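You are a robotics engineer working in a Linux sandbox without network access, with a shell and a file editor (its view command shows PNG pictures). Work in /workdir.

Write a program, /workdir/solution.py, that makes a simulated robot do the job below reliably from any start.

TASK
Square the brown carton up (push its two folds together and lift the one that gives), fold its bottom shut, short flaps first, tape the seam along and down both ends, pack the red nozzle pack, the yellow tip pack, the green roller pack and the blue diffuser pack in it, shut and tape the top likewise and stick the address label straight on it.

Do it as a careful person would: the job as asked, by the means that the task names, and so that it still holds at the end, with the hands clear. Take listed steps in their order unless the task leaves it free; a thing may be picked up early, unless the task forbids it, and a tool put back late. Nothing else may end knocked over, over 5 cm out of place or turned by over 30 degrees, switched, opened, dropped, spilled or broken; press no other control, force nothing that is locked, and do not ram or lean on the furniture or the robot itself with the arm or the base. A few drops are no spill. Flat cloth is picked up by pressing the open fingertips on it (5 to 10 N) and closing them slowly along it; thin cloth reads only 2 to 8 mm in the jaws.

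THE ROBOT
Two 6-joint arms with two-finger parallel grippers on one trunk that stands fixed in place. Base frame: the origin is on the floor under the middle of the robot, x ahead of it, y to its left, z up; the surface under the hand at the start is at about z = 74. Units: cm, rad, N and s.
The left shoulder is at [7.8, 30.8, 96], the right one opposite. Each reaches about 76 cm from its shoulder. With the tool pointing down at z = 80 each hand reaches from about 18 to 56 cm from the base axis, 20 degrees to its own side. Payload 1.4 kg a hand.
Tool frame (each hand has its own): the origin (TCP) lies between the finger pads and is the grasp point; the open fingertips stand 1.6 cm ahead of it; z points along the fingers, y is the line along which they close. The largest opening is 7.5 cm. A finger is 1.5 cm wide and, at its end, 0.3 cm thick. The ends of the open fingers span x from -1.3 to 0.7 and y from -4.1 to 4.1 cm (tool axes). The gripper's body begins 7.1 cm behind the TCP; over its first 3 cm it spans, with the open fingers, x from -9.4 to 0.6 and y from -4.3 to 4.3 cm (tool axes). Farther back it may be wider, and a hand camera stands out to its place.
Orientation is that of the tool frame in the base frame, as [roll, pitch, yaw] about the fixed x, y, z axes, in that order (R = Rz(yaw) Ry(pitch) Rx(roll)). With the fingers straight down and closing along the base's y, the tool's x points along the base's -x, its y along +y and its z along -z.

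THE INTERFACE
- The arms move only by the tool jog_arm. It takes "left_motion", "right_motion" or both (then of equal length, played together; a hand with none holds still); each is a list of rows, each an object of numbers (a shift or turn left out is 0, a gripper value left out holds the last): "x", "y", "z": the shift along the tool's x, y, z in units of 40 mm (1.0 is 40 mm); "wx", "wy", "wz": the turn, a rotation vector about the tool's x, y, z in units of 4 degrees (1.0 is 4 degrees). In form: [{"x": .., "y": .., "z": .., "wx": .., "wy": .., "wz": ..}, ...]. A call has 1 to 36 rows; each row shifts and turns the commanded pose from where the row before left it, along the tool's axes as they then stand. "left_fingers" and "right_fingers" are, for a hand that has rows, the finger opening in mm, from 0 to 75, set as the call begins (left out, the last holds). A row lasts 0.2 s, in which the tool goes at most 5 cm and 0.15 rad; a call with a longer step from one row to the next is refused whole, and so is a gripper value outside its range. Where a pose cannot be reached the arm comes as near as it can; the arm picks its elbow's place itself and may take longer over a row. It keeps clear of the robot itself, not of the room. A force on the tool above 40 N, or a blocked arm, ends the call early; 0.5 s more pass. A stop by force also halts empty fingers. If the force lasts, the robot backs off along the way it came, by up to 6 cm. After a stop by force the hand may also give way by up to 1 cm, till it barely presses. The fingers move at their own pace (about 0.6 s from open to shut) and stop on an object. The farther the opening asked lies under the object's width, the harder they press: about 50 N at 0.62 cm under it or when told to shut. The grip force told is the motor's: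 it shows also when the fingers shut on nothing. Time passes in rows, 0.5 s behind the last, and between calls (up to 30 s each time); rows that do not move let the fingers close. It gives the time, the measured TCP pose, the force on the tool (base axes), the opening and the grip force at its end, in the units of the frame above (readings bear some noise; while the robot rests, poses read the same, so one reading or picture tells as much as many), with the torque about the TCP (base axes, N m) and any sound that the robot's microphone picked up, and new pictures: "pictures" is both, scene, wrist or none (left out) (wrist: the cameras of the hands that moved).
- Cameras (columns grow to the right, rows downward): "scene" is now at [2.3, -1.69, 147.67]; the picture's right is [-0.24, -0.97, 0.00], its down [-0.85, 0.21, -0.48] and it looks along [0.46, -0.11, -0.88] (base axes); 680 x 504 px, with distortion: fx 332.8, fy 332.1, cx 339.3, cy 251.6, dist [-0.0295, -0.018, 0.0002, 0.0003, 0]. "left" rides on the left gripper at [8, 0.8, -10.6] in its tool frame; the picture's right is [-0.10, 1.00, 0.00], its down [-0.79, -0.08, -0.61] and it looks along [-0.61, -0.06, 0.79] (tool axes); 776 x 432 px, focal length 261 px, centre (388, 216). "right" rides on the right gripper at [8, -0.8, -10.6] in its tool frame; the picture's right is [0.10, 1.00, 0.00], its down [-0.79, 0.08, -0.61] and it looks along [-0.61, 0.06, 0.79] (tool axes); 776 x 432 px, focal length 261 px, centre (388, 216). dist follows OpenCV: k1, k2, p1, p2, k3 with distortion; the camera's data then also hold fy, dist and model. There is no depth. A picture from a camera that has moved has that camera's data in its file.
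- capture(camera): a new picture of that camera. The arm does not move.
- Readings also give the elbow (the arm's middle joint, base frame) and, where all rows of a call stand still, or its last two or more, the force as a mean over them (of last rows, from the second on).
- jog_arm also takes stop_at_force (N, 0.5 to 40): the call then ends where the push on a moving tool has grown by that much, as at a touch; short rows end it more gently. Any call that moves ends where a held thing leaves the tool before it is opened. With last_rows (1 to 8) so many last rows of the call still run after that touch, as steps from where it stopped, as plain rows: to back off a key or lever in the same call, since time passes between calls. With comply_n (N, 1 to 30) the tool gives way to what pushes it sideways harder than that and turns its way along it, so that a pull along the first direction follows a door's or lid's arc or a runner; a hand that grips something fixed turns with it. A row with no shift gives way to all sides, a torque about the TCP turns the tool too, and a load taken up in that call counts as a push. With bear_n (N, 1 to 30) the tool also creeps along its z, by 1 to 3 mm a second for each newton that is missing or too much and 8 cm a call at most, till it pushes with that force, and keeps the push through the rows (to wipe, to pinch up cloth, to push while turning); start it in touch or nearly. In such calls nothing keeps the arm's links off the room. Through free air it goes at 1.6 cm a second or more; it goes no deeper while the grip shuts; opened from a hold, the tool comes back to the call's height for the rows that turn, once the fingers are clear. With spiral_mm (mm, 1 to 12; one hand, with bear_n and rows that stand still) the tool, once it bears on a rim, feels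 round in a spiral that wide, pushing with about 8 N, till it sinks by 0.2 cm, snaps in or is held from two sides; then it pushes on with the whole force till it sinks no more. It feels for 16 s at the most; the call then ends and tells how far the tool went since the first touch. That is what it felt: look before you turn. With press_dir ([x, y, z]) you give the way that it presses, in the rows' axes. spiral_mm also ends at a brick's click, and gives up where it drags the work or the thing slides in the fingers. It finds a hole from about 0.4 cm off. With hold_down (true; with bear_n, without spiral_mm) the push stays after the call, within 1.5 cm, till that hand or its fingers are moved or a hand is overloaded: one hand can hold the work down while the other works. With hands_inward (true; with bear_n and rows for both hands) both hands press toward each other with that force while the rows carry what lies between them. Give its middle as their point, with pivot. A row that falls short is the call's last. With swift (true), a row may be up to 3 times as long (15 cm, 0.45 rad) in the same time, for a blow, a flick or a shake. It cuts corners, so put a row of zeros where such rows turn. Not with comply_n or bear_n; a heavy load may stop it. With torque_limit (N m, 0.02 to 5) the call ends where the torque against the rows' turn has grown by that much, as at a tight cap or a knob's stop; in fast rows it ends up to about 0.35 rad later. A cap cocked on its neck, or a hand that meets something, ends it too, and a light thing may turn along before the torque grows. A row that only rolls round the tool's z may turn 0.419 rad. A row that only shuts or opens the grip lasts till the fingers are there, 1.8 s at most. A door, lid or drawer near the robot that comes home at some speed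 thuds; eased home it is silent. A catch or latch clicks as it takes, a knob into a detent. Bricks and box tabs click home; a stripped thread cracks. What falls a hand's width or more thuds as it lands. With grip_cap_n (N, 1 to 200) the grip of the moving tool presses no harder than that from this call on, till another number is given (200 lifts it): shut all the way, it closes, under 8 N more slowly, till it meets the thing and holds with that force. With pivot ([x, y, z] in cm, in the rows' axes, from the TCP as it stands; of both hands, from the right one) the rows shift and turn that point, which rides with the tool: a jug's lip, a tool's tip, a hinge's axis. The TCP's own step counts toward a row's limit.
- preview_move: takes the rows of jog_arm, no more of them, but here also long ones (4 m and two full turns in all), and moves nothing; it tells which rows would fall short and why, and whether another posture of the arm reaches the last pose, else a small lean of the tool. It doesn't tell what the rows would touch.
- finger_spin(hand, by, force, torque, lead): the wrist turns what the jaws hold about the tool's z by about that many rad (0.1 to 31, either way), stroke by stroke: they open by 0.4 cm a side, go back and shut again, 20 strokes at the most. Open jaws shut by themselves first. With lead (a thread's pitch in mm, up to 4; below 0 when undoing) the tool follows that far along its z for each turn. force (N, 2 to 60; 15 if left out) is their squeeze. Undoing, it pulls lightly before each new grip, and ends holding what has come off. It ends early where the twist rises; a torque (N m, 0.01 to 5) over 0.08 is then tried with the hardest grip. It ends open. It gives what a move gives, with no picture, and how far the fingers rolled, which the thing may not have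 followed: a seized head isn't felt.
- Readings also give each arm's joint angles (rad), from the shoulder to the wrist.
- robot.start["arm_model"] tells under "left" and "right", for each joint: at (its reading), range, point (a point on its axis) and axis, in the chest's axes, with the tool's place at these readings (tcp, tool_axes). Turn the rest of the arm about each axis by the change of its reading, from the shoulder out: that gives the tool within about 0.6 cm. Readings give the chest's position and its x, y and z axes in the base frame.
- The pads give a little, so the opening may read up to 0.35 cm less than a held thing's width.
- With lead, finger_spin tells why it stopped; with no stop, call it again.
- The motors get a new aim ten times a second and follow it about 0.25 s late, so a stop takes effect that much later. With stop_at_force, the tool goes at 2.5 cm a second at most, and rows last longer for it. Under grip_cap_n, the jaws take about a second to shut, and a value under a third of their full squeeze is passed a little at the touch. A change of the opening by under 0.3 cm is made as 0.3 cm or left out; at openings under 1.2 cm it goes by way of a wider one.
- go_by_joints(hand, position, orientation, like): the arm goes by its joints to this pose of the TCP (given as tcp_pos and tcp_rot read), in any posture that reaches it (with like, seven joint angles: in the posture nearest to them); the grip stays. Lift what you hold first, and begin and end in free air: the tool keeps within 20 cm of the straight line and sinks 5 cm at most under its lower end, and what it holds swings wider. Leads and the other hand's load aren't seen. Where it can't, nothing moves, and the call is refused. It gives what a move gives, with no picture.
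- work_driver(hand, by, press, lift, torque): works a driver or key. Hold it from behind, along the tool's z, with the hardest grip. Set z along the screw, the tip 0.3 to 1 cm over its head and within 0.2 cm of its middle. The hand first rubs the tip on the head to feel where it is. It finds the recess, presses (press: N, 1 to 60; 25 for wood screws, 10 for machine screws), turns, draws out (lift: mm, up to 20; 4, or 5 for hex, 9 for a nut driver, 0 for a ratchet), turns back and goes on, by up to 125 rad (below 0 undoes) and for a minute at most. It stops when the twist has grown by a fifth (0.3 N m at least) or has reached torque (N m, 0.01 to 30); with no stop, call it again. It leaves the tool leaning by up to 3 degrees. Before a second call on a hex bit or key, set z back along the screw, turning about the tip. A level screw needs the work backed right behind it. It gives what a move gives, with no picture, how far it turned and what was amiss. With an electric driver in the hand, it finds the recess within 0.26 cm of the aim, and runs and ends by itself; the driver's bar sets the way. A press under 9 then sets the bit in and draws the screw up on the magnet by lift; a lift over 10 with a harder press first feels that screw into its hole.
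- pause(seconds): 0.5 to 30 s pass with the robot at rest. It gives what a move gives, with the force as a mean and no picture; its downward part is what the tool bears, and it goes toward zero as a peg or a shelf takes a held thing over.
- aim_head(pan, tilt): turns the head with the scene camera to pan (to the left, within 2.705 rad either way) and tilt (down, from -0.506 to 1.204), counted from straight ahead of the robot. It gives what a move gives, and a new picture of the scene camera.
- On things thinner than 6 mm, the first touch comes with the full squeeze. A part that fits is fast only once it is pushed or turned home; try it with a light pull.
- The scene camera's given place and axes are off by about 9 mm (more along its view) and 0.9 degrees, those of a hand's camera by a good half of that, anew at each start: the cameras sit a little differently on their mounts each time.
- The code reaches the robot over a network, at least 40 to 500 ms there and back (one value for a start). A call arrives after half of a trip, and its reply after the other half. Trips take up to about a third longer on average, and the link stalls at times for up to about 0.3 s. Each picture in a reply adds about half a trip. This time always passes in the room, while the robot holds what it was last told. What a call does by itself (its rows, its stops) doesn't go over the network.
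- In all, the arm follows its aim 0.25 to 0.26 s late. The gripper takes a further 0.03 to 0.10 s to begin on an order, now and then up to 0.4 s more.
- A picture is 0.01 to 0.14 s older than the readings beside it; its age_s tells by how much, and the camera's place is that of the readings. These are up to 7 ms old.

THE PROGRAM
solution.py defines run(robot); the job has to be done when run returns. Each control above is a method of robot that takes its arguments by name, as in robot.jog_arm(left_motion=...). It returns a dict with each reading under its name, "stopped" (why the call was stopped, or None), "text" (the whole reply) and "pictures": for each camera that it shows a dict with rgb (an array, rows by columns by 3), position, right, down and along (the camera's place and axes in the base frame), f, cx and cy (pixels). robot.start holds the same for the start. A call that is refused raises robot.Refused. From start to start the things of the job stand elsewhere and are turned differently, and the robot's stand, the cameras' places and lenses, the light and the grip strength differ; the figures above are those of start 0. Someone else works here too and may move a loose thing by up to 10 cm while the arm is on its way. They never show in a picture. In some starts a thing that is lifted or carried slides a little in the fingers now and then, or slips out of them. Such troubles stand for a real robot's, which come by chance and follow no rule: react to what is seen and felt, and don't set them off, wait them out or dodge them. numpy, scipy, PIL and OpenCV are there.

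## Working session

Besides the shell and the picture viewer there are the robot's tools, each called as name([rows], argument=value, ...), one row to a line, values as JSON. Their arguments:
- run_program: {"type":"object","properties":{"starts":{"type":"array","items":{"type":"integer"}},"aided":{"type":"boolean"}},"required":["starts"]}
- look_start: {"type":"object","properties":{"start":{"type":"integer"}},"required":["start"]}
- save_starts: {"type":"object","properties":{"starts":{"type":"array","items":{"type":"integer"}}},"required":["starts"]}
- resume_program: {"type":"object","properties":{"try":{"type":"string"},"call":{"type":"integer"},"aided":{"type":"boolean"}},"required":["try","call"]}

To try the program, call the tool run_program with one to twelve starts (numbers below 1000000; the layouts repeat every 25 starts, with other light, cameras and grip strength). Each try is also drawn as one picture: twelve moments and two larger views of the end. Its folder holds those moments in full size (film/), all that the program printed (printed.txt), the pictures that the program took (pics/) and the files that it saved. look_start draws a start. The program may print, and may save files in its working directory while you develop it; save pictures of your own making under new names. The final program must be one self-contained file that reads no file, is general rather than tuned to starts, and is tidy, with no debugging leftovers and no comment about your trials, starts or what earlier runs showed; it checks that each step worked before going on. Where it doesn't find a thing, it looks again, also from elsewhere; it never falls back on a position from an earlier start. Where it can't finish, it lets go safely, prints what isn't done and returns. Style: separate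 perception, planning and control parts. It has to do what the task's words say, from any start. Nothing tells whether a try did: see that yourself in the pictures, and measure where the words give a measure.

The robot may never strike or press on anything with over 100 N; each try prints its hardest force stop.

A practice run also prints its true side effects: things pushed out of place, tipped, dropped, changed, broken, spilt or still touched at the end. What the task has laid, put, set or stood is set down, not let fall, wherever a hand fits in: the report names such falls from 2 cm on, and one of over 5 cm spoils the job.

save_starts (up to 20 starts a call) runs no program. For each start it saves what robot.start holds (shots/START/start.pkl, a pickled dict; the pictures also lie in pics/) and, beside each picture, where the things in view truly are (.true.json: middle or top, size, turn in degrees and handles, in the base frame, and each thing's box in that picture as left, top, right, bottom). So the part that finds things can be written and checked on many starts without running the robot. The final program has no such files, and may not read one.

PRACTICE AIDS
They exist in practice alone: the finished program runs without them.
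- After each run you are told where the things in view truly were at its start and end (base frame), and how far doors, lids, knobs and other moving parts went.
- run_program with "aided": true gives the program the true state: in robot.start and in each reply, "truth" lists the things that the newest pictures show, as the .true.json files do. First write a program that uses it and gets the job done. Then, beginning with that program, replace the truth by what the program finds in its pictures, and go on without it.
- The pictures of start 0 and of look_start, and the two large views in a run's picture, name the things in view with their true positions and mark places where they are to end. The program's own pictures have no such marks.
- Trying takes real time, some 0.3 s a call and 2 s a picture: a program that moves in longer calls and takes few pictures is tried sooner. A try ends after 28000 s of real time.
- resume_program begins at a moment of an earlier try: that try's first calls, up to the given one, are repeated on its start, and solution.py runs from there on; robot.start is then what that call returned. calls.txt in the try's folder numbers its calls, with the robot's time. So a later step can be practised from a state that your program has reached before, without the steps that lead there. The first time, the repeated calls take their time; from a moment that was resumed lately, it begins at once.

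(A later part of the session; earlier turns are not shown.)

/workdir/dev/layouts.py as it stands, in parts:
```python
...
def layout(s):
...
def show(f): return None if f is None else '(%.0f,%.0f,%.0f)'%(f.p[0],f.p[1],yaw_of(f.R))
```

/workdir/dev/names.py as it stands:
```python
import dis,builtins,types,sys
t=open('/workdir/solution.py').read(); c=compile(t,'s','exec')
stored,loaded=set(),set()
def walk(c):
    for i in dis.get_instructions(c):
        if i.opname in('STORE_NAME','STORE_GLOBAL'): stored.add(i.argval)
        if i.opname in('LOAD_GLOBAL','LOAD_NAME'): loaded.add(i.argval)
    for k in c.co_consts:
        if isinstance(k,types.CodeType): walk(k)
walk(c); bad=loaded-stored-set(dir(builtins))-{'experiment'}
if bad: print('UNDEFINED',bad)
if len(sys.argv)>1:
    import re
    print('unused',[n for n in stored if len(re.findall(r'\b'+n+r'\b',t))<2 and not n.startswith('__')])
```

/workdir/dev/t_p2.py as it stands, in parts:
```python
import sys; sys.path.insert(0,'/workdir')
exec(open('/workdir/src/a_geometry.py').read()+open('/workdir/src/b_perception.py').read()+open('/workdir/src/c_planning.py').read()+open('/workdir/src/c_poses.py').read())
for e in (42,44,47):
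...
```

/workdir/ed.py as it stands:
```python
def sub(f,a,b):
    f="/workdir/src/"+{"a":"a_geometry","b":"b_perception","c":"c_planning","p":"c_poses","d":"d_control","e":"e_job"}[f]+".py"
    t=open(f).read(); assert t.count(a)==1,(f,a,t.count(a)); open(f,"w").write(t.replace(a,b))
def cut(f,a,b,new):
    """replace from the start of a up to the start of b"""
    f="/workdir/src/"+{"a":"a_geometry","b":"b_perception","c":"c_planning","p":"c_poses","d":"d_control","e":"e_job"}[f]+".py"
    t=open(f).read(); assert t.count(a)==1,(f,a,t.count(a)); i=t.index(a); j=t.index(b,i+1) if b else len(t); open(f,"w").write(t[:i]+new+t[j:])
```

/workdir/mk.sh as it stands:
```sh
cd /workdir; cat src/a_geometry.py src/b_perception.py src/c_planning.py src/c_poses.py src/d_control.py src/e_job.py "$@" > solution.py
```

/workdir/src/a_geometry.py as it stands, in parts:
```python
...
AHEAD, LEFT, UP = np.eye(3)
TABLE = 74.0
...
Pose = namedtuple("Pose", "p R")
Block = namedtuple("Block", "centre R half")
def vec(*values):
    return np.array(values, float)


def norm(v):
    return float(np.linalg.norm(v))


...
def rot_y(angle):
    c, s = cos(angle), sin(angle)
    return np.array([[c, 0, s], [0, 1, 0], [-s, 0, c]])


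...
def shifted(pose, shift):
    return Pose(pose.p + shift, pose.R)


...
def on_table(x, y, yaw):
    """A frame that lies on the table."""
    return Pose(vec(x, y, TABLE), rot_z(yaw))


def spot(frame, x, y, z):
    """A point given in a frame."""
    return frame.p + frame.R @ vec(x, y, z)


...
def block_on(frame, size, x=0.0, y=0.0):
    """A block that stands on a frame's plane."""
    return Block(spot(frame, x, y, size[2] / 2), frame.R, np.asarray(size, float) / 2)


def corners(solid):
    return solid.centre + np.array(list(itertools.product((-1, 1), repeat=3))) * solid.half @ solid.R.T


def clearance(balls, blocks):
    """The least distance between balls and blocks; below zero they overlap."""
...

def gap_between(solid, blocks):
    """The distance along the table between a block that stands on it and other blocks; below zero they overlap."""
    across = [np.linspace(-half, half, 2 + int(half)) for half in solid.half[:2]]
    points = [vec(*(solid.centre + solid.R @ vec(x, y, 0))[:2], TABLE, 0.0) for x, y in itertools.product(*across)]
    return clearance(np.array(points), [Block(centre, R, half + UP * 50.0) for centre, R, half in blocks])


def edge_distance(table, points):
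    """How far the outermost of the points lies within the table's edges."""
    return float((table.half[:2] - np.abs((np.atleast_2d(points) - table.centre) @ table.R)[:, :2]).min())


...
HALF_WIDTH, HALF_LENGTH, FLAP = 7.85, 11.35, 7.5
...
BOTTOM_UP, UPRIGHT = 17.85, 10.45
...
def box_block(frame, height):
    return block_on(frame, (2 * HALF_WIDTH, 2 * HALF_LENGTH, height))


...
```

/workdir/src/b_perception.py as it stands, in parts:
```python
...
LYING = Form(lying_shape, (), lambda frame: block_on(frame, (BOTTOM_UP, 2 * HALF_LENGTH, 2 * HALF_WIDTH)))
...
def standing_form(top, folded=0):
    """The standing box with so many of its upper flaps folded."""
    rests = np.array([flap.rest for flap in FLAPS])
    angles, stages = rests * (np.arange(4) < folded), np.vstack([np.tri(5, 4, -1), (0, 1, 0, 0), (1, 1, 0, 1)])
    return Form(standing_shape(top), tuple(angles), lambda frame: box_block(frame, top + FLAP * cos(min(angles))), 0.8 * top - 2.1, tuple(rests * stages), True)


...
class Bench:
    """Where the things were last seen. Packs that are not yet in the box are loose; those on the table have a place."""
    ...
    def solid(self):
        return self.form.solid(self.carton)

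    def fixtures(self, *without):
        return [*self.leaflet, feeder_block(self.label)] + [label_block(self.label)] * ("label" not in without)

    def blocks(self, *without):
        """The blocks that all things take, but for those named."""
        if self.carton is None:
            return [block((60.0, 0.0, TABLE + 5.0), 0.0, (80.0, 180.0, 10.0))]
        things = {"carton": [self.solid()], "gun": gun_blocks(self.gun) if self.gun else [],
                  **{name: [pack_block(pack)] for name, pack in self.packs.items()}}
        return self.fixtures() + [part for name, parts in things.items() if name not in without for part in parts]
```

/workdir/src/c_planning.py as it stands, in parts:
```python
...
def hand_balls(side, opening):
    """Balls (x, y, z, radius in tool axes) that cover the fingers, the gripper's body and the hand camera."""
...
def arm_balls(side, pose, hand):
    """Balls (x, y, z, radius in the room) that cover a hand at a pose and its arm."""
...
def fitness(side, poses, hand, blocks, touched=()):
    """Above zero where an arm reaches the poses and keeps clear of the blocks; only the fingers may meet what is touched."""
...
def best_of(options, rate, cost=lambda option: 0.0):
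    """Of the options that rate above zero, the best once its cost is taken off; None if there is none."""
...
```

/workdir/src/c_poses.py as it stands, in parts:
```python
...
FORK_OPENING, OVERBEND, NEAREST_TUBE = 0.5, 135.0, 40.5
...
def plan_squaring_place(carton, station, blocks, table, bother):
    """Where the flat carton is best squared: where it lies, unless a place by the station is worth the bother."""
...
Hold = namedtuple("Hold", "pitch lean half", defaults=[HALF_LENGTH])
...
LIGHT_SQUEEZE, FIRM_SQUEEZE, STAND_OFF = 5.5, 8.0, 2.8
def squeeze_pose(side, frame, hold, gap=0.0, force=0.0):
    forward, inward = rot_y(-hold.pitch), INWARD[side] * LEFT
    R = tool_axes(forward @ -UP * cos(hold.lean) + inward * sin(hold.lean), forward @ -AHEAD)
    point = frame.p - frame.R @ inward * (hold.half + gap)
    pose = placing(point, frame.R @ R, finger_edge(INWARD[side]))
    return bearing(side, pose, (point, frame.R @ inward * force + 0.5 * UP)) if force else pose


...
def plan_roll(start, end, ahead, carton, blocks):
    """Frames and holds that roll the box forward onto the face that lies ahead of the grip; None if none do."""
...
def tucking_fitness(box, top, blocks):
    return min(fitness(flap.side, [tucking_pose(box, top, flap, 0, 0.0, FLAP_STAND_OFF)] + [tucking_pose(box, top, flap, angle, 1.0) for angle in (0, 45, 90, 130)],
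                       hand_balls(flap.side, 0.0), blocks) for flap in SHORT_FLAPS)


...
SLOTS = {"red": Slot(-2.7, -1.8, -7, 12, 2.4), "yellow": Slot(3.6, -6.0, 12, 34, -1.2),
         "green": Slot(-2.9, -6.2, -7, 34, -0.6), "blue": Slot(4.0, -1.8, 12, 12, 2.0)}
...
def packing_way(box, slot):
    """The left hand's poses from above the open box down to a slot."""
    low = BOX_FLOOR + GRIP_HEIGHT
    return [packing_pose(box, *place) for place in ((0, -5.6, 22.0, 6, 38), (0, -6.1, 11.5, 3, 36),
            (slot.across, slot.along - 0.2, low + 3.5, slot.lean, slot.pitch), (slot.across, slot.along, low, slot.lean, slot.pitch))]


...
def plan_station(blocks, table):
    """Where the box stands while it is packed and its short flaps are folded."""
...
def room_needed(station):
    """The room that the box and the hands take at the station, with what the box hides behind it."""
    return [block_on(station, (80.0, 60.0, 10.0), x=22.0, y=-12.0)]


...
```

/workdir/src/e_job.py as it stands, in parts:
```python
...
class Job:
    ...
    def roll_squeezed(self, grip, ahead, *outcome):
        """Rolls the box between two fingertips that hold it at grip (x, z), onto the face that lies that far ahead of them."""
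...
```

```bash
cd /workdir; cat > /tmp/e2.py <<'E'
from ed import sub,cut
sub('p','''    """Where the box stands while it is packed and its short flaps are folded."""
    def rate(box):
        packing = [pose for slot in SLOTS.values() for pose in packing_way(box, slot)]
''','''    """Where the box stands while it is rolled and packed and its short flaps are folded."""
    def rate(box):
        packing = [pose for slot in SLOTS.values() for pose in packing_way(box, slot)]
        rolling = [squeeze_pose("left", Pose(spot(box, 0, 0, 7.0), box.R @ rot_y(angle)), Hold(65, 35), STAND_OFF) for angle in (0, 40, 80)]
''')
sub('p','''0.04 + fitness("left", packing, hand_balls("left", 0.0), blocks),
''','''0.04 + fitness("left", packing, hand_balls("left", 0.0), blocks), fitness("left", rolling, hand_balls("left", 0.0), blocks),
''')
sub('p','''    places = [on_table(station.p[0] + x, station.p[1] + y, yaw) for x in range(-6, 5, 2) for y in range(-11, 6, 2) for yaw in (-15, -3, 9)]''',
'''    places = [on_table(NEAREST_TUBE + x, station.p[1] + y, yaw) for x in np.arange(1.5, 10, 2) for y in range(-15, 6, 2) for yaw in (-15, -3, 9)]''')
E
PYTHONPATH=/workdir python3 /tmp/e2.py; grep -ln "def gap_between" src/*; python3 - <<'E'
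import re
p='/workdir/src/c_planning.py'
import glob
for p in glob.glob('/workdir/src/*.py'):
    s=open(p).read()
    if 'def gap_between' in s:
        s=s.replace('''    """The distance along the table between a block that stands on it and other blocks; below zero they overlap."""''','''    """The distance along the table between a block that stands on it and those that it cannot pass under; below zero they overlap."""''')
        s=s.replace('''    return clearance(np.array(points), [Block(centre, R, half + UP * 50.0) for centre, R, half in blocks])''','''    return clearance(np.array(points), [Block(centre, R, half + UP * 50.0) for centre, R, half in blocks
                                        if centre[2] - half[2] < solid.centre[2] + solid.half[2] + 0.5])''')
        open(p,'w').write(s)
E
grep -n "gap_between" src/*.py | cut -c1-170; cd dev; cat > t_st.py <<'E'
from layouts import *
for n in range(25):
    L=layout(n); b=Bench(); b.table=L['table']; b.leaflet=[L['leaflet']]; b.label=L['label']; b.gun=L['gun']; b.carton=L['carton']
    st=plan_station(b.fixtures(),b.table); s=st; box=shifted(s,-AHEAD*(11.5-BOTTOM_UP/2))
    way=plan_roll(Pose(spot(box,11.5-BOTTOM_UP/2,0,HALF_WIDTH),box.R),s,BOTTOM_UP-11.5,LYING.solid(box),b.fixtures())
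    print(n,show(b.label),show(st),bool(way),show(plan_squaring_place(b.carton,st,b.blocks("carton"),b.table,0.06)))
E
python3 t_st.py
```

```text
src/a_geometry.py
src/a_geometry.py:239:def gap_between(solid, blocks):
src/c_poses.py:36:            if min(gap_between(block_on(frame, pack.size), blocks) for frame in frames[1:]) > 0.5:
src/c_poses.py:88:        swept = min(gap_between(flat_block(f), blocks) for f in sweep(carton, frame)[1:]) - min(gap_between(flat_block(carton), blocks), 1.5)
src/c_poses.py:350:        room = min(gap_between(solid, needed) + 2.8 - margin, gap_between(solid, blocks) - margin)
src/c_poses.py:374:                   gap_between(lying, blocks) / 30 + 0.01, edge_distance(table, corners(lying)) / 30)
src/c_poses.py:401:        return min(0.06 + edge_distance(table, corners(box_block(box, 0))) / 25, 0.04 + gap_between(block_on(box, (26, 24, 1)), blocks) / 25,
src/c_poses.py:472:    room = min(2.0, *(gap_between(part, blocks) for part in gun_blocks(gun)))
src/c_poses.py:485:                   0.1 + (min(gap_between(part, blocks) for part in parts) - room) / 10)
src/c_poses.py:566:        swept = min(gap_between(box_block(frame, 1), blocks) for frame in sweep(station, box))
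src/c_poses.py:603:                     fitness("left", laying, hand_balls("left", 0.0), blocks, [solid]) + 0.05, gap_between(solid, blocks) / 15)
src/e_job.py:200:            return (gap_between(pack_block(pack), needed) < -2.0
0 (74,-7,3) (42,-4,0) True (44,-11,-3)
1 (69,13,0) (42,-4,0) True (44,-11,-3)
2 (68,3,13) (42,-4,0) True (44,-5,-3)
3 (67,5,23) (42,-4,0) True (44,-11,-3)
4 (59,13,0) (42,-4,0) True (41,-7,-3)
5 (67,14,-9) (42,-4,0) True (43,-13,-6)
6 (70,1,-34) (42,-4,0) True (44,-11,-3)
7 (62,2,-18) (42,-4,0) True (42,-9,-3)
8 (70,-2,18) (42,-4,0) True (44,-11,-3)
9 (58,15,-13) (42,-4,0) True (44,-19,-3)
10 (53,20,11) (42,-6,0) False (44,-21,-3)
11 (60,-2,-21) (42,-4,0) True None
12 (74,4,13) (42,-4,0) True (44,-11,-3)
13 (68,6,-16) (42,-4,0) True (44,-7,-3)
14 (66,7,13) (42,-4,0) True (44,-11,-3)
15 (60,-5,36) (42,-4,0) True (42,-17,-3)
16 (67,21,-14) (45,-4,0) True (46,-11,-3)
17 (69,8,0) (42,-4,0) True (44,-11,-3)
18 (72,15,24) (42,-4,0) True (44,-5,-3)
19 (64,25,9) (42,-4,0) True (44,-1,-3)
20 (69,8,0) (42,-4,0) True (44,-9,-3)
21 (64,3,0) (42,-4,0) True (44,-11,-3)
22 (66,15,-23) (42,-4,0) True (44,-9,-3)
23 (64,-2,0) (42,-4,0) True (44,-11,-3)
24 (66,9,39) (42,-4,0) True (44,-5,-3)
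```

```bash
cd /workdir; awk '/^def fitness/,/^def best_of/' src/c_planning.py | head -24; awk '/^def clearance/,/^def gap_between/' src/a_geometry.py | head -20; awk '/^def balls_at|^def placed/,/^$/' src/*.py | head
```

```text
def fitness(side, poses, hand, blocks, touched=()):
    """Above zero where an arm reaches the poses and keeps clear of the blocks; only the fingers may meet what is touched."""
    margin = min(reach_margin(side, *poses), 0.15)
    for pose in poses:
        if margin > 0:
            balls = arm_balls(side, pose, hand)
            margin = min(margin, (clearance(balls, blocks) - 0.6) / 10, clearance(balls[balls[:, 3] > 0], [TABLE_BLOCK, *touched]) / 10)
    return margin


def best_of(options, rate, cost=lambda option: 0.0):
def clearance(balls, blocks):
    """The least distance between balls and blocks; below zero they overlap."""
    least = np.inf
    for centre, R, half in blocks:
        beyond = np.abs((balls[:, :3] - centre) @ R) - half
        distance = np.linalg.norm(np.maximum(beyond, 0), axis=1) + np.minimum(beyond.max(axis=1), 0)
        least = min(least, (distance - balls[:, 3]).min())
    return least


def gap_between(solid, blocks):
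```

```bash
cd /workdir; cat > /tmp/e3.py <<'E'
from ed import sub,cut
sub('p','''        rolling = [squeeze_pose("left", Pose(spot(box, 0, 0, 7.0), box.R @ rot_y(angle)), Hold(65, 35), STAND_OFF) for angle in (0, 40, 80)]
''','''        rolling = [squeeze_pose("left", Pose(spot(box, 0, 0, 7.5), box.R @ rot_y(angle)), Hold(65, 35), STAND_OFF) for angle in (0, 40, 80)]
''')
sub('p','''0.04 + fitness("left", packing, hand_balls("left", 0.0), blocks), fitness("left", rolling, hand_balls("left", 0.0), blocks),
''','''0.04 + fitness("left", packing, hand, blocks), *(clearance(arm_balls("left", pose, hand), blocks) / 15 - 0.08 for pose in rolling),
''')
sub('p','''    places = [on_table(x, y, 0) for x in range(34, 52) for y in range(-9, 6)]
''','''    hand, places = hand_balls("left", 0.0), [on_table(x, y, 0) for x in range(34, 52) for y in range(-9, 6)]
''')
sub('p','np.arange(1.5, 10, 2)','np.arange(0.6, 9, 1.5)')
E
PYTHONPATH=/workdir python3 /tmp/e3.py; cd dev; python3 t_st.py
```

```text
0 (74,-7,3) (43,-4,0) True (44,-11,-3)
1 (69,13,0) (44,-3,0) True (44,-10,-3)
2 (68,3,13) (42,-4,0) True (44,-5,-3)
3 (67,5,23) (42,-4,0) True (44,-11,-3)
4 (59,13,0) (40,-2,0) True (41,-7,-3)
5 (67,14,-9) (42,-4,0) True (43,-13,-6)
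6 (70,1,-34) (45,-2,0) True (46,-9,-3)
7 (62,2,-18) (41,-4,0) True (43,-3,-3)
8 (70,-2,18) (44,-3,0) True (44,-10,-3)
9 (58,15,-13) (41,-3,0) True (44,-18,-3)
10 (53,20,11) (36,4,0) True (43,-9,9)
11 (60,-2,-21) (39,-4,0) True (41,-9,-15)
12 (74,4,13) (44,-3,0) True (44,-10,-3)
13 (68,6,-16) (42,-4,0) True (44,-7,-3)
14 (66,7,13) (42,-4,0) True (44,-11,-3)
15 (60,-5,36) (38,-4,0) True (43,-19,-3)
16 (67,21,-14) (47,0,0) True (47,-7,-3)
17 (69,8,0) (43,-4,0) True (44,-11,-3)
18 (72,15,24) (44,-3,0) True (44,-6,-3)
19 (64,25,9) (42,-4,0) True (44,-1,-3)
20 (69,8,0) (44,-3,0) True (44,-10,-3)
21 (64,3,0) (42,-4,0) True (44,-11,-3)
22 (66,15,-23) (42,-4,0) True (44,-9,-3)
23 (64,-2,0) (42,-4,0) True (44,-11,-3)
24 (66,9,39) (42,-4,0) True (44,-5,-3)
```

```bash
cd /workdir/dev; cat > t_st2.py <<'E'
from layouts import *
for n in map(int,sys.argv[1:]):
    L=layout(n); b=Bench(); b.table=table=L['table']; b.leaflet=[L['leaflet']]; b.label=L['label']; b.gun=L['gun']; b.carton=L['carton']
    blocks=b.fixtures(); hand=hand_balls("left",0.0)
    for x,y in ((36,4),(38,0),(40,-4),(42,-4),(42,-6),(42,-8),(40,-6),(40,-8),(38,-4),(38,-6)):
        box=on_table(x,y,0)
        packing = [pose for slot in SLOTS.values() for pose in packing_way(box, slot)]
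        rolling = [squeeze_pose("left", Pose(spot(box, 0, 0, 7.5), box.R @ rot_y(angle)), Hold(65, 35), STAND_OFF) for angle in (0, 40, 80)]
        print(x,y,np.array([0.06 + edge_distance(table, corners(box_block(box, 0))) / 25, 0.04 + gap_between(block_on(box, (26, 24, 1)), blocks) / 25,0.04 + fitness("left", packing, hand, blocks), *(clearance(arm_balls("left", pose, hand), blocks) / 15 - 0.08 for pose in rolling),*(0.04 + tucking_fitness(box, top, blocks) for top in (BOTTOM_UP, UPRIGHT))]))
E
python3 t_st2.py 10 4
```

```text
36 4 [0.07 0.08 0.19 0.59 0.43 0.06 0.19 0.19]
38 0 [ 0.15  0.08  0.19  0.51  0.36 -0.    0.19  0.19]
40 -4 [ 0.23  0.24  0.19  0.44  0.29 -0.01  0.19  0.19]
42 -4 [ 0.31  0.24  0.19  0.32  0.19 -0.05  0.19  0.19]
42 -6 [ 0.31  0.32  0.11  0.37  0.23 -0.    0.19  0.19]
42 -8 [ 0.31  0.4  -0.01  0.45  0.29 -0.    0.19  0.19]
40 -6 [ 0.23  0.32  0.19  0.49  0.32 -0.    0.19  0.19]
40 -8 [ 0.23  0.4   0.1   0.55  0.37 -0.    0.19  0.19]
38 -4 [ 0.15  0.24  0.19  0.56  0.4  -0.    0.19  0.19]
38 -6 [ 0.15  0.32  0.19  0.61  0.42 -0.    0.19  0.19]
36 4 [0.19 0.31 0.19 1.01 0.89 0.47 0.19 0.19]
38 0 [0.27 0.23 0.19 0.88 0.71 0.29 0.19 0.19]
40 -4 [0.35 0.15 0.19 0.75 0.57 0.13 0.19 0.19]
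42 -4 [0.43 0.07 0.19 0.61 0.48 0.03 0.19 0.19]
42 -6 [0.43 0.09 0.11 0.61 0.48 0.01 0.19 0.19]
42 -8 [ 0.43  0.16 -0.01  0.62  0.48  0.01  0.19  0.19]
40 -6 [0.35 0.16 0.19 0.75 0.57 0.12 0.19 0.19]
40 -8 [0.35 0.2  0.1  0.75 0.57 0.12 0.19 0.19]
38 -4 [0.27 0.23 0.19 0.88 0.66 0.25 0.19 0.19]
38 -6 [0.27 0.23 0.19 0.88 0.66 0.25 0.19 0.19]
```

```bash
cd /workdir; cat > /tmp/e4.py <<'E'
from ed import sub,cut
cut('p','def plan_station(blocks, table):','def room_needed(station):','''def plan_station(blocks, table):
    """Where the box stands while it is rolled and packed and its short flaps are folded."""
    def rate(box):
        packing = [pose for slot in SLOTS.values() for pose in packing_way(box, slot)]
        rating = min(0.06 + edge_distance(table, corners(box_block(box, 0))) / 25, 0.04 + gap_between(block_on(box, (26, 24, 1)), blocks) / 25,
                     0.04 + fitness("left", packing, hand_balls("left", 0.0), blocks),
                     *(0.04 + tucking_fitness(box, top, blocks) for top in (BOTTOM_UP, UPRIGHT)))
        grip = shifted(box, UP * HALF_WIDTH)
        return rating if rating > 0.03 and plan_roll(grip, box, BOTTOM_UP - ROLLING_GRIP, box_block(box, 0), blocks) else 0.0

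    places = [on_table(x, y, 0) for x in range(34, 52) for y in range(-9, 6)]
    return best_of(places, rate, lambda box: 0.004 * norm(box.p - vec(42.5, -3.5, TABLE)))


''')
sub('p','LIGHT_SQUEEZE, FIRM_SQUEEZE, STAND_OFF = 5.5, 8.0, 2.8','''LIGHT_SQUEEZE, FIRM_SQUEEZE, STAND_OFF = 5.5, 8.0, 2.8

# How far from its top flaps' edges the box is held to be rolled.
ROLLING_GRIP = 11.5''')
sub('e','self.roll_squeezed((0.0, 11.5), HALF_WIDTH, LYING, "plain", 11.5 - BOTTOM_UP / 2)','self.roll_squeezed((0.0, ROLLING_GRIP), HALF_WIDTH, LYING, "plain", ROLLING_GRIP - BOTTOM_UP / 2)')
sub('e','self.roll_squeezed((11.5 - BOTTOM_UP / 2, HALF_WIDTH), BOTTOM_UP - 11.5, standing_form(UPRIGHT), "open")','self.roll_squeezed((ROLLING_GRIP - BOTTOM_UP / 2, HALF_WIDTH), BOTTOM_UP - ROLLING_GRIP, standing_form(UPRIGHT), "open")')
E
PYTHONPATH=/workdir python3 /tmp/e4.py; cd dev; time python3 t_st.py
```

```text
0 (74,-7,3) (43,-4,0) True (44,-11,-3)
1 (69,13,0) (44,-3,0) True (44,-10,-3)
2 (68,3,13) (42,-4,0) True (44,-5,-3)
3 (67,5,23) (42,-4,0) True (44,-11,-3)
4 (59,13,0) (40,-4,0) True (43,-11,-3)
5 (67,14,-9) (42,-4,0) True (43,-13,-6)
6 (70,1,-34) (45,-2,0) True (46,-9,-3)
7 (62,2,-18) (41,-4,0) True (43,-3,-3)
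8 (70,-2,18) (44,-3,0) True (44,-10,-3)
9 (58,15,-13) (43,-5,0) True (44,-18,-3)
10 (53,20,11) (40,-4,0) True (44,-19,-3)
11 (60,-2,-21) (39,-4,0) True (41,-9,-15)
12 (74,4,13) (44,-3,0) True (44,-10,-3)
13 (68,6,-16) (42,-4,0) True (44,-7,-3)
14 (66,7,13) (42,-4,0) True (44,-11,-3)
15 (60,-5,36) (38,-4,0) True (43,-19,-3)
16 (67,21,-14) (47,0,0) True (47,-7,-3)
17 (69,8,0) (43,-4,0) True (44,-11,-3)
18 (72,15,24) (44,-3,0) True (44,-6,-3)
19 (64,25,9) (42,-4,0) True (44,-1,-3)
20 (69,8,0) (44,-3,0) True (44,-10,-3)
21 (64,3,0) (42,-4,0) True (44,-11,-3)
22 (66,15,-23) (42,-4,0) True (44,-9,-3)
23 (64,-2,0) (42,-4,0) True (44,-11,-3)
24 (66,9,39) (42,-4,0) True (44,-5,-3)
real	1m16.288s
user	1m16.357s
sys	0m0.053s
```

```bash
cd /workdir; python3 dev/names.py u; cp -r src src_bak10; ./mkdev.py - -
```

```text
unused ['true_box']
```

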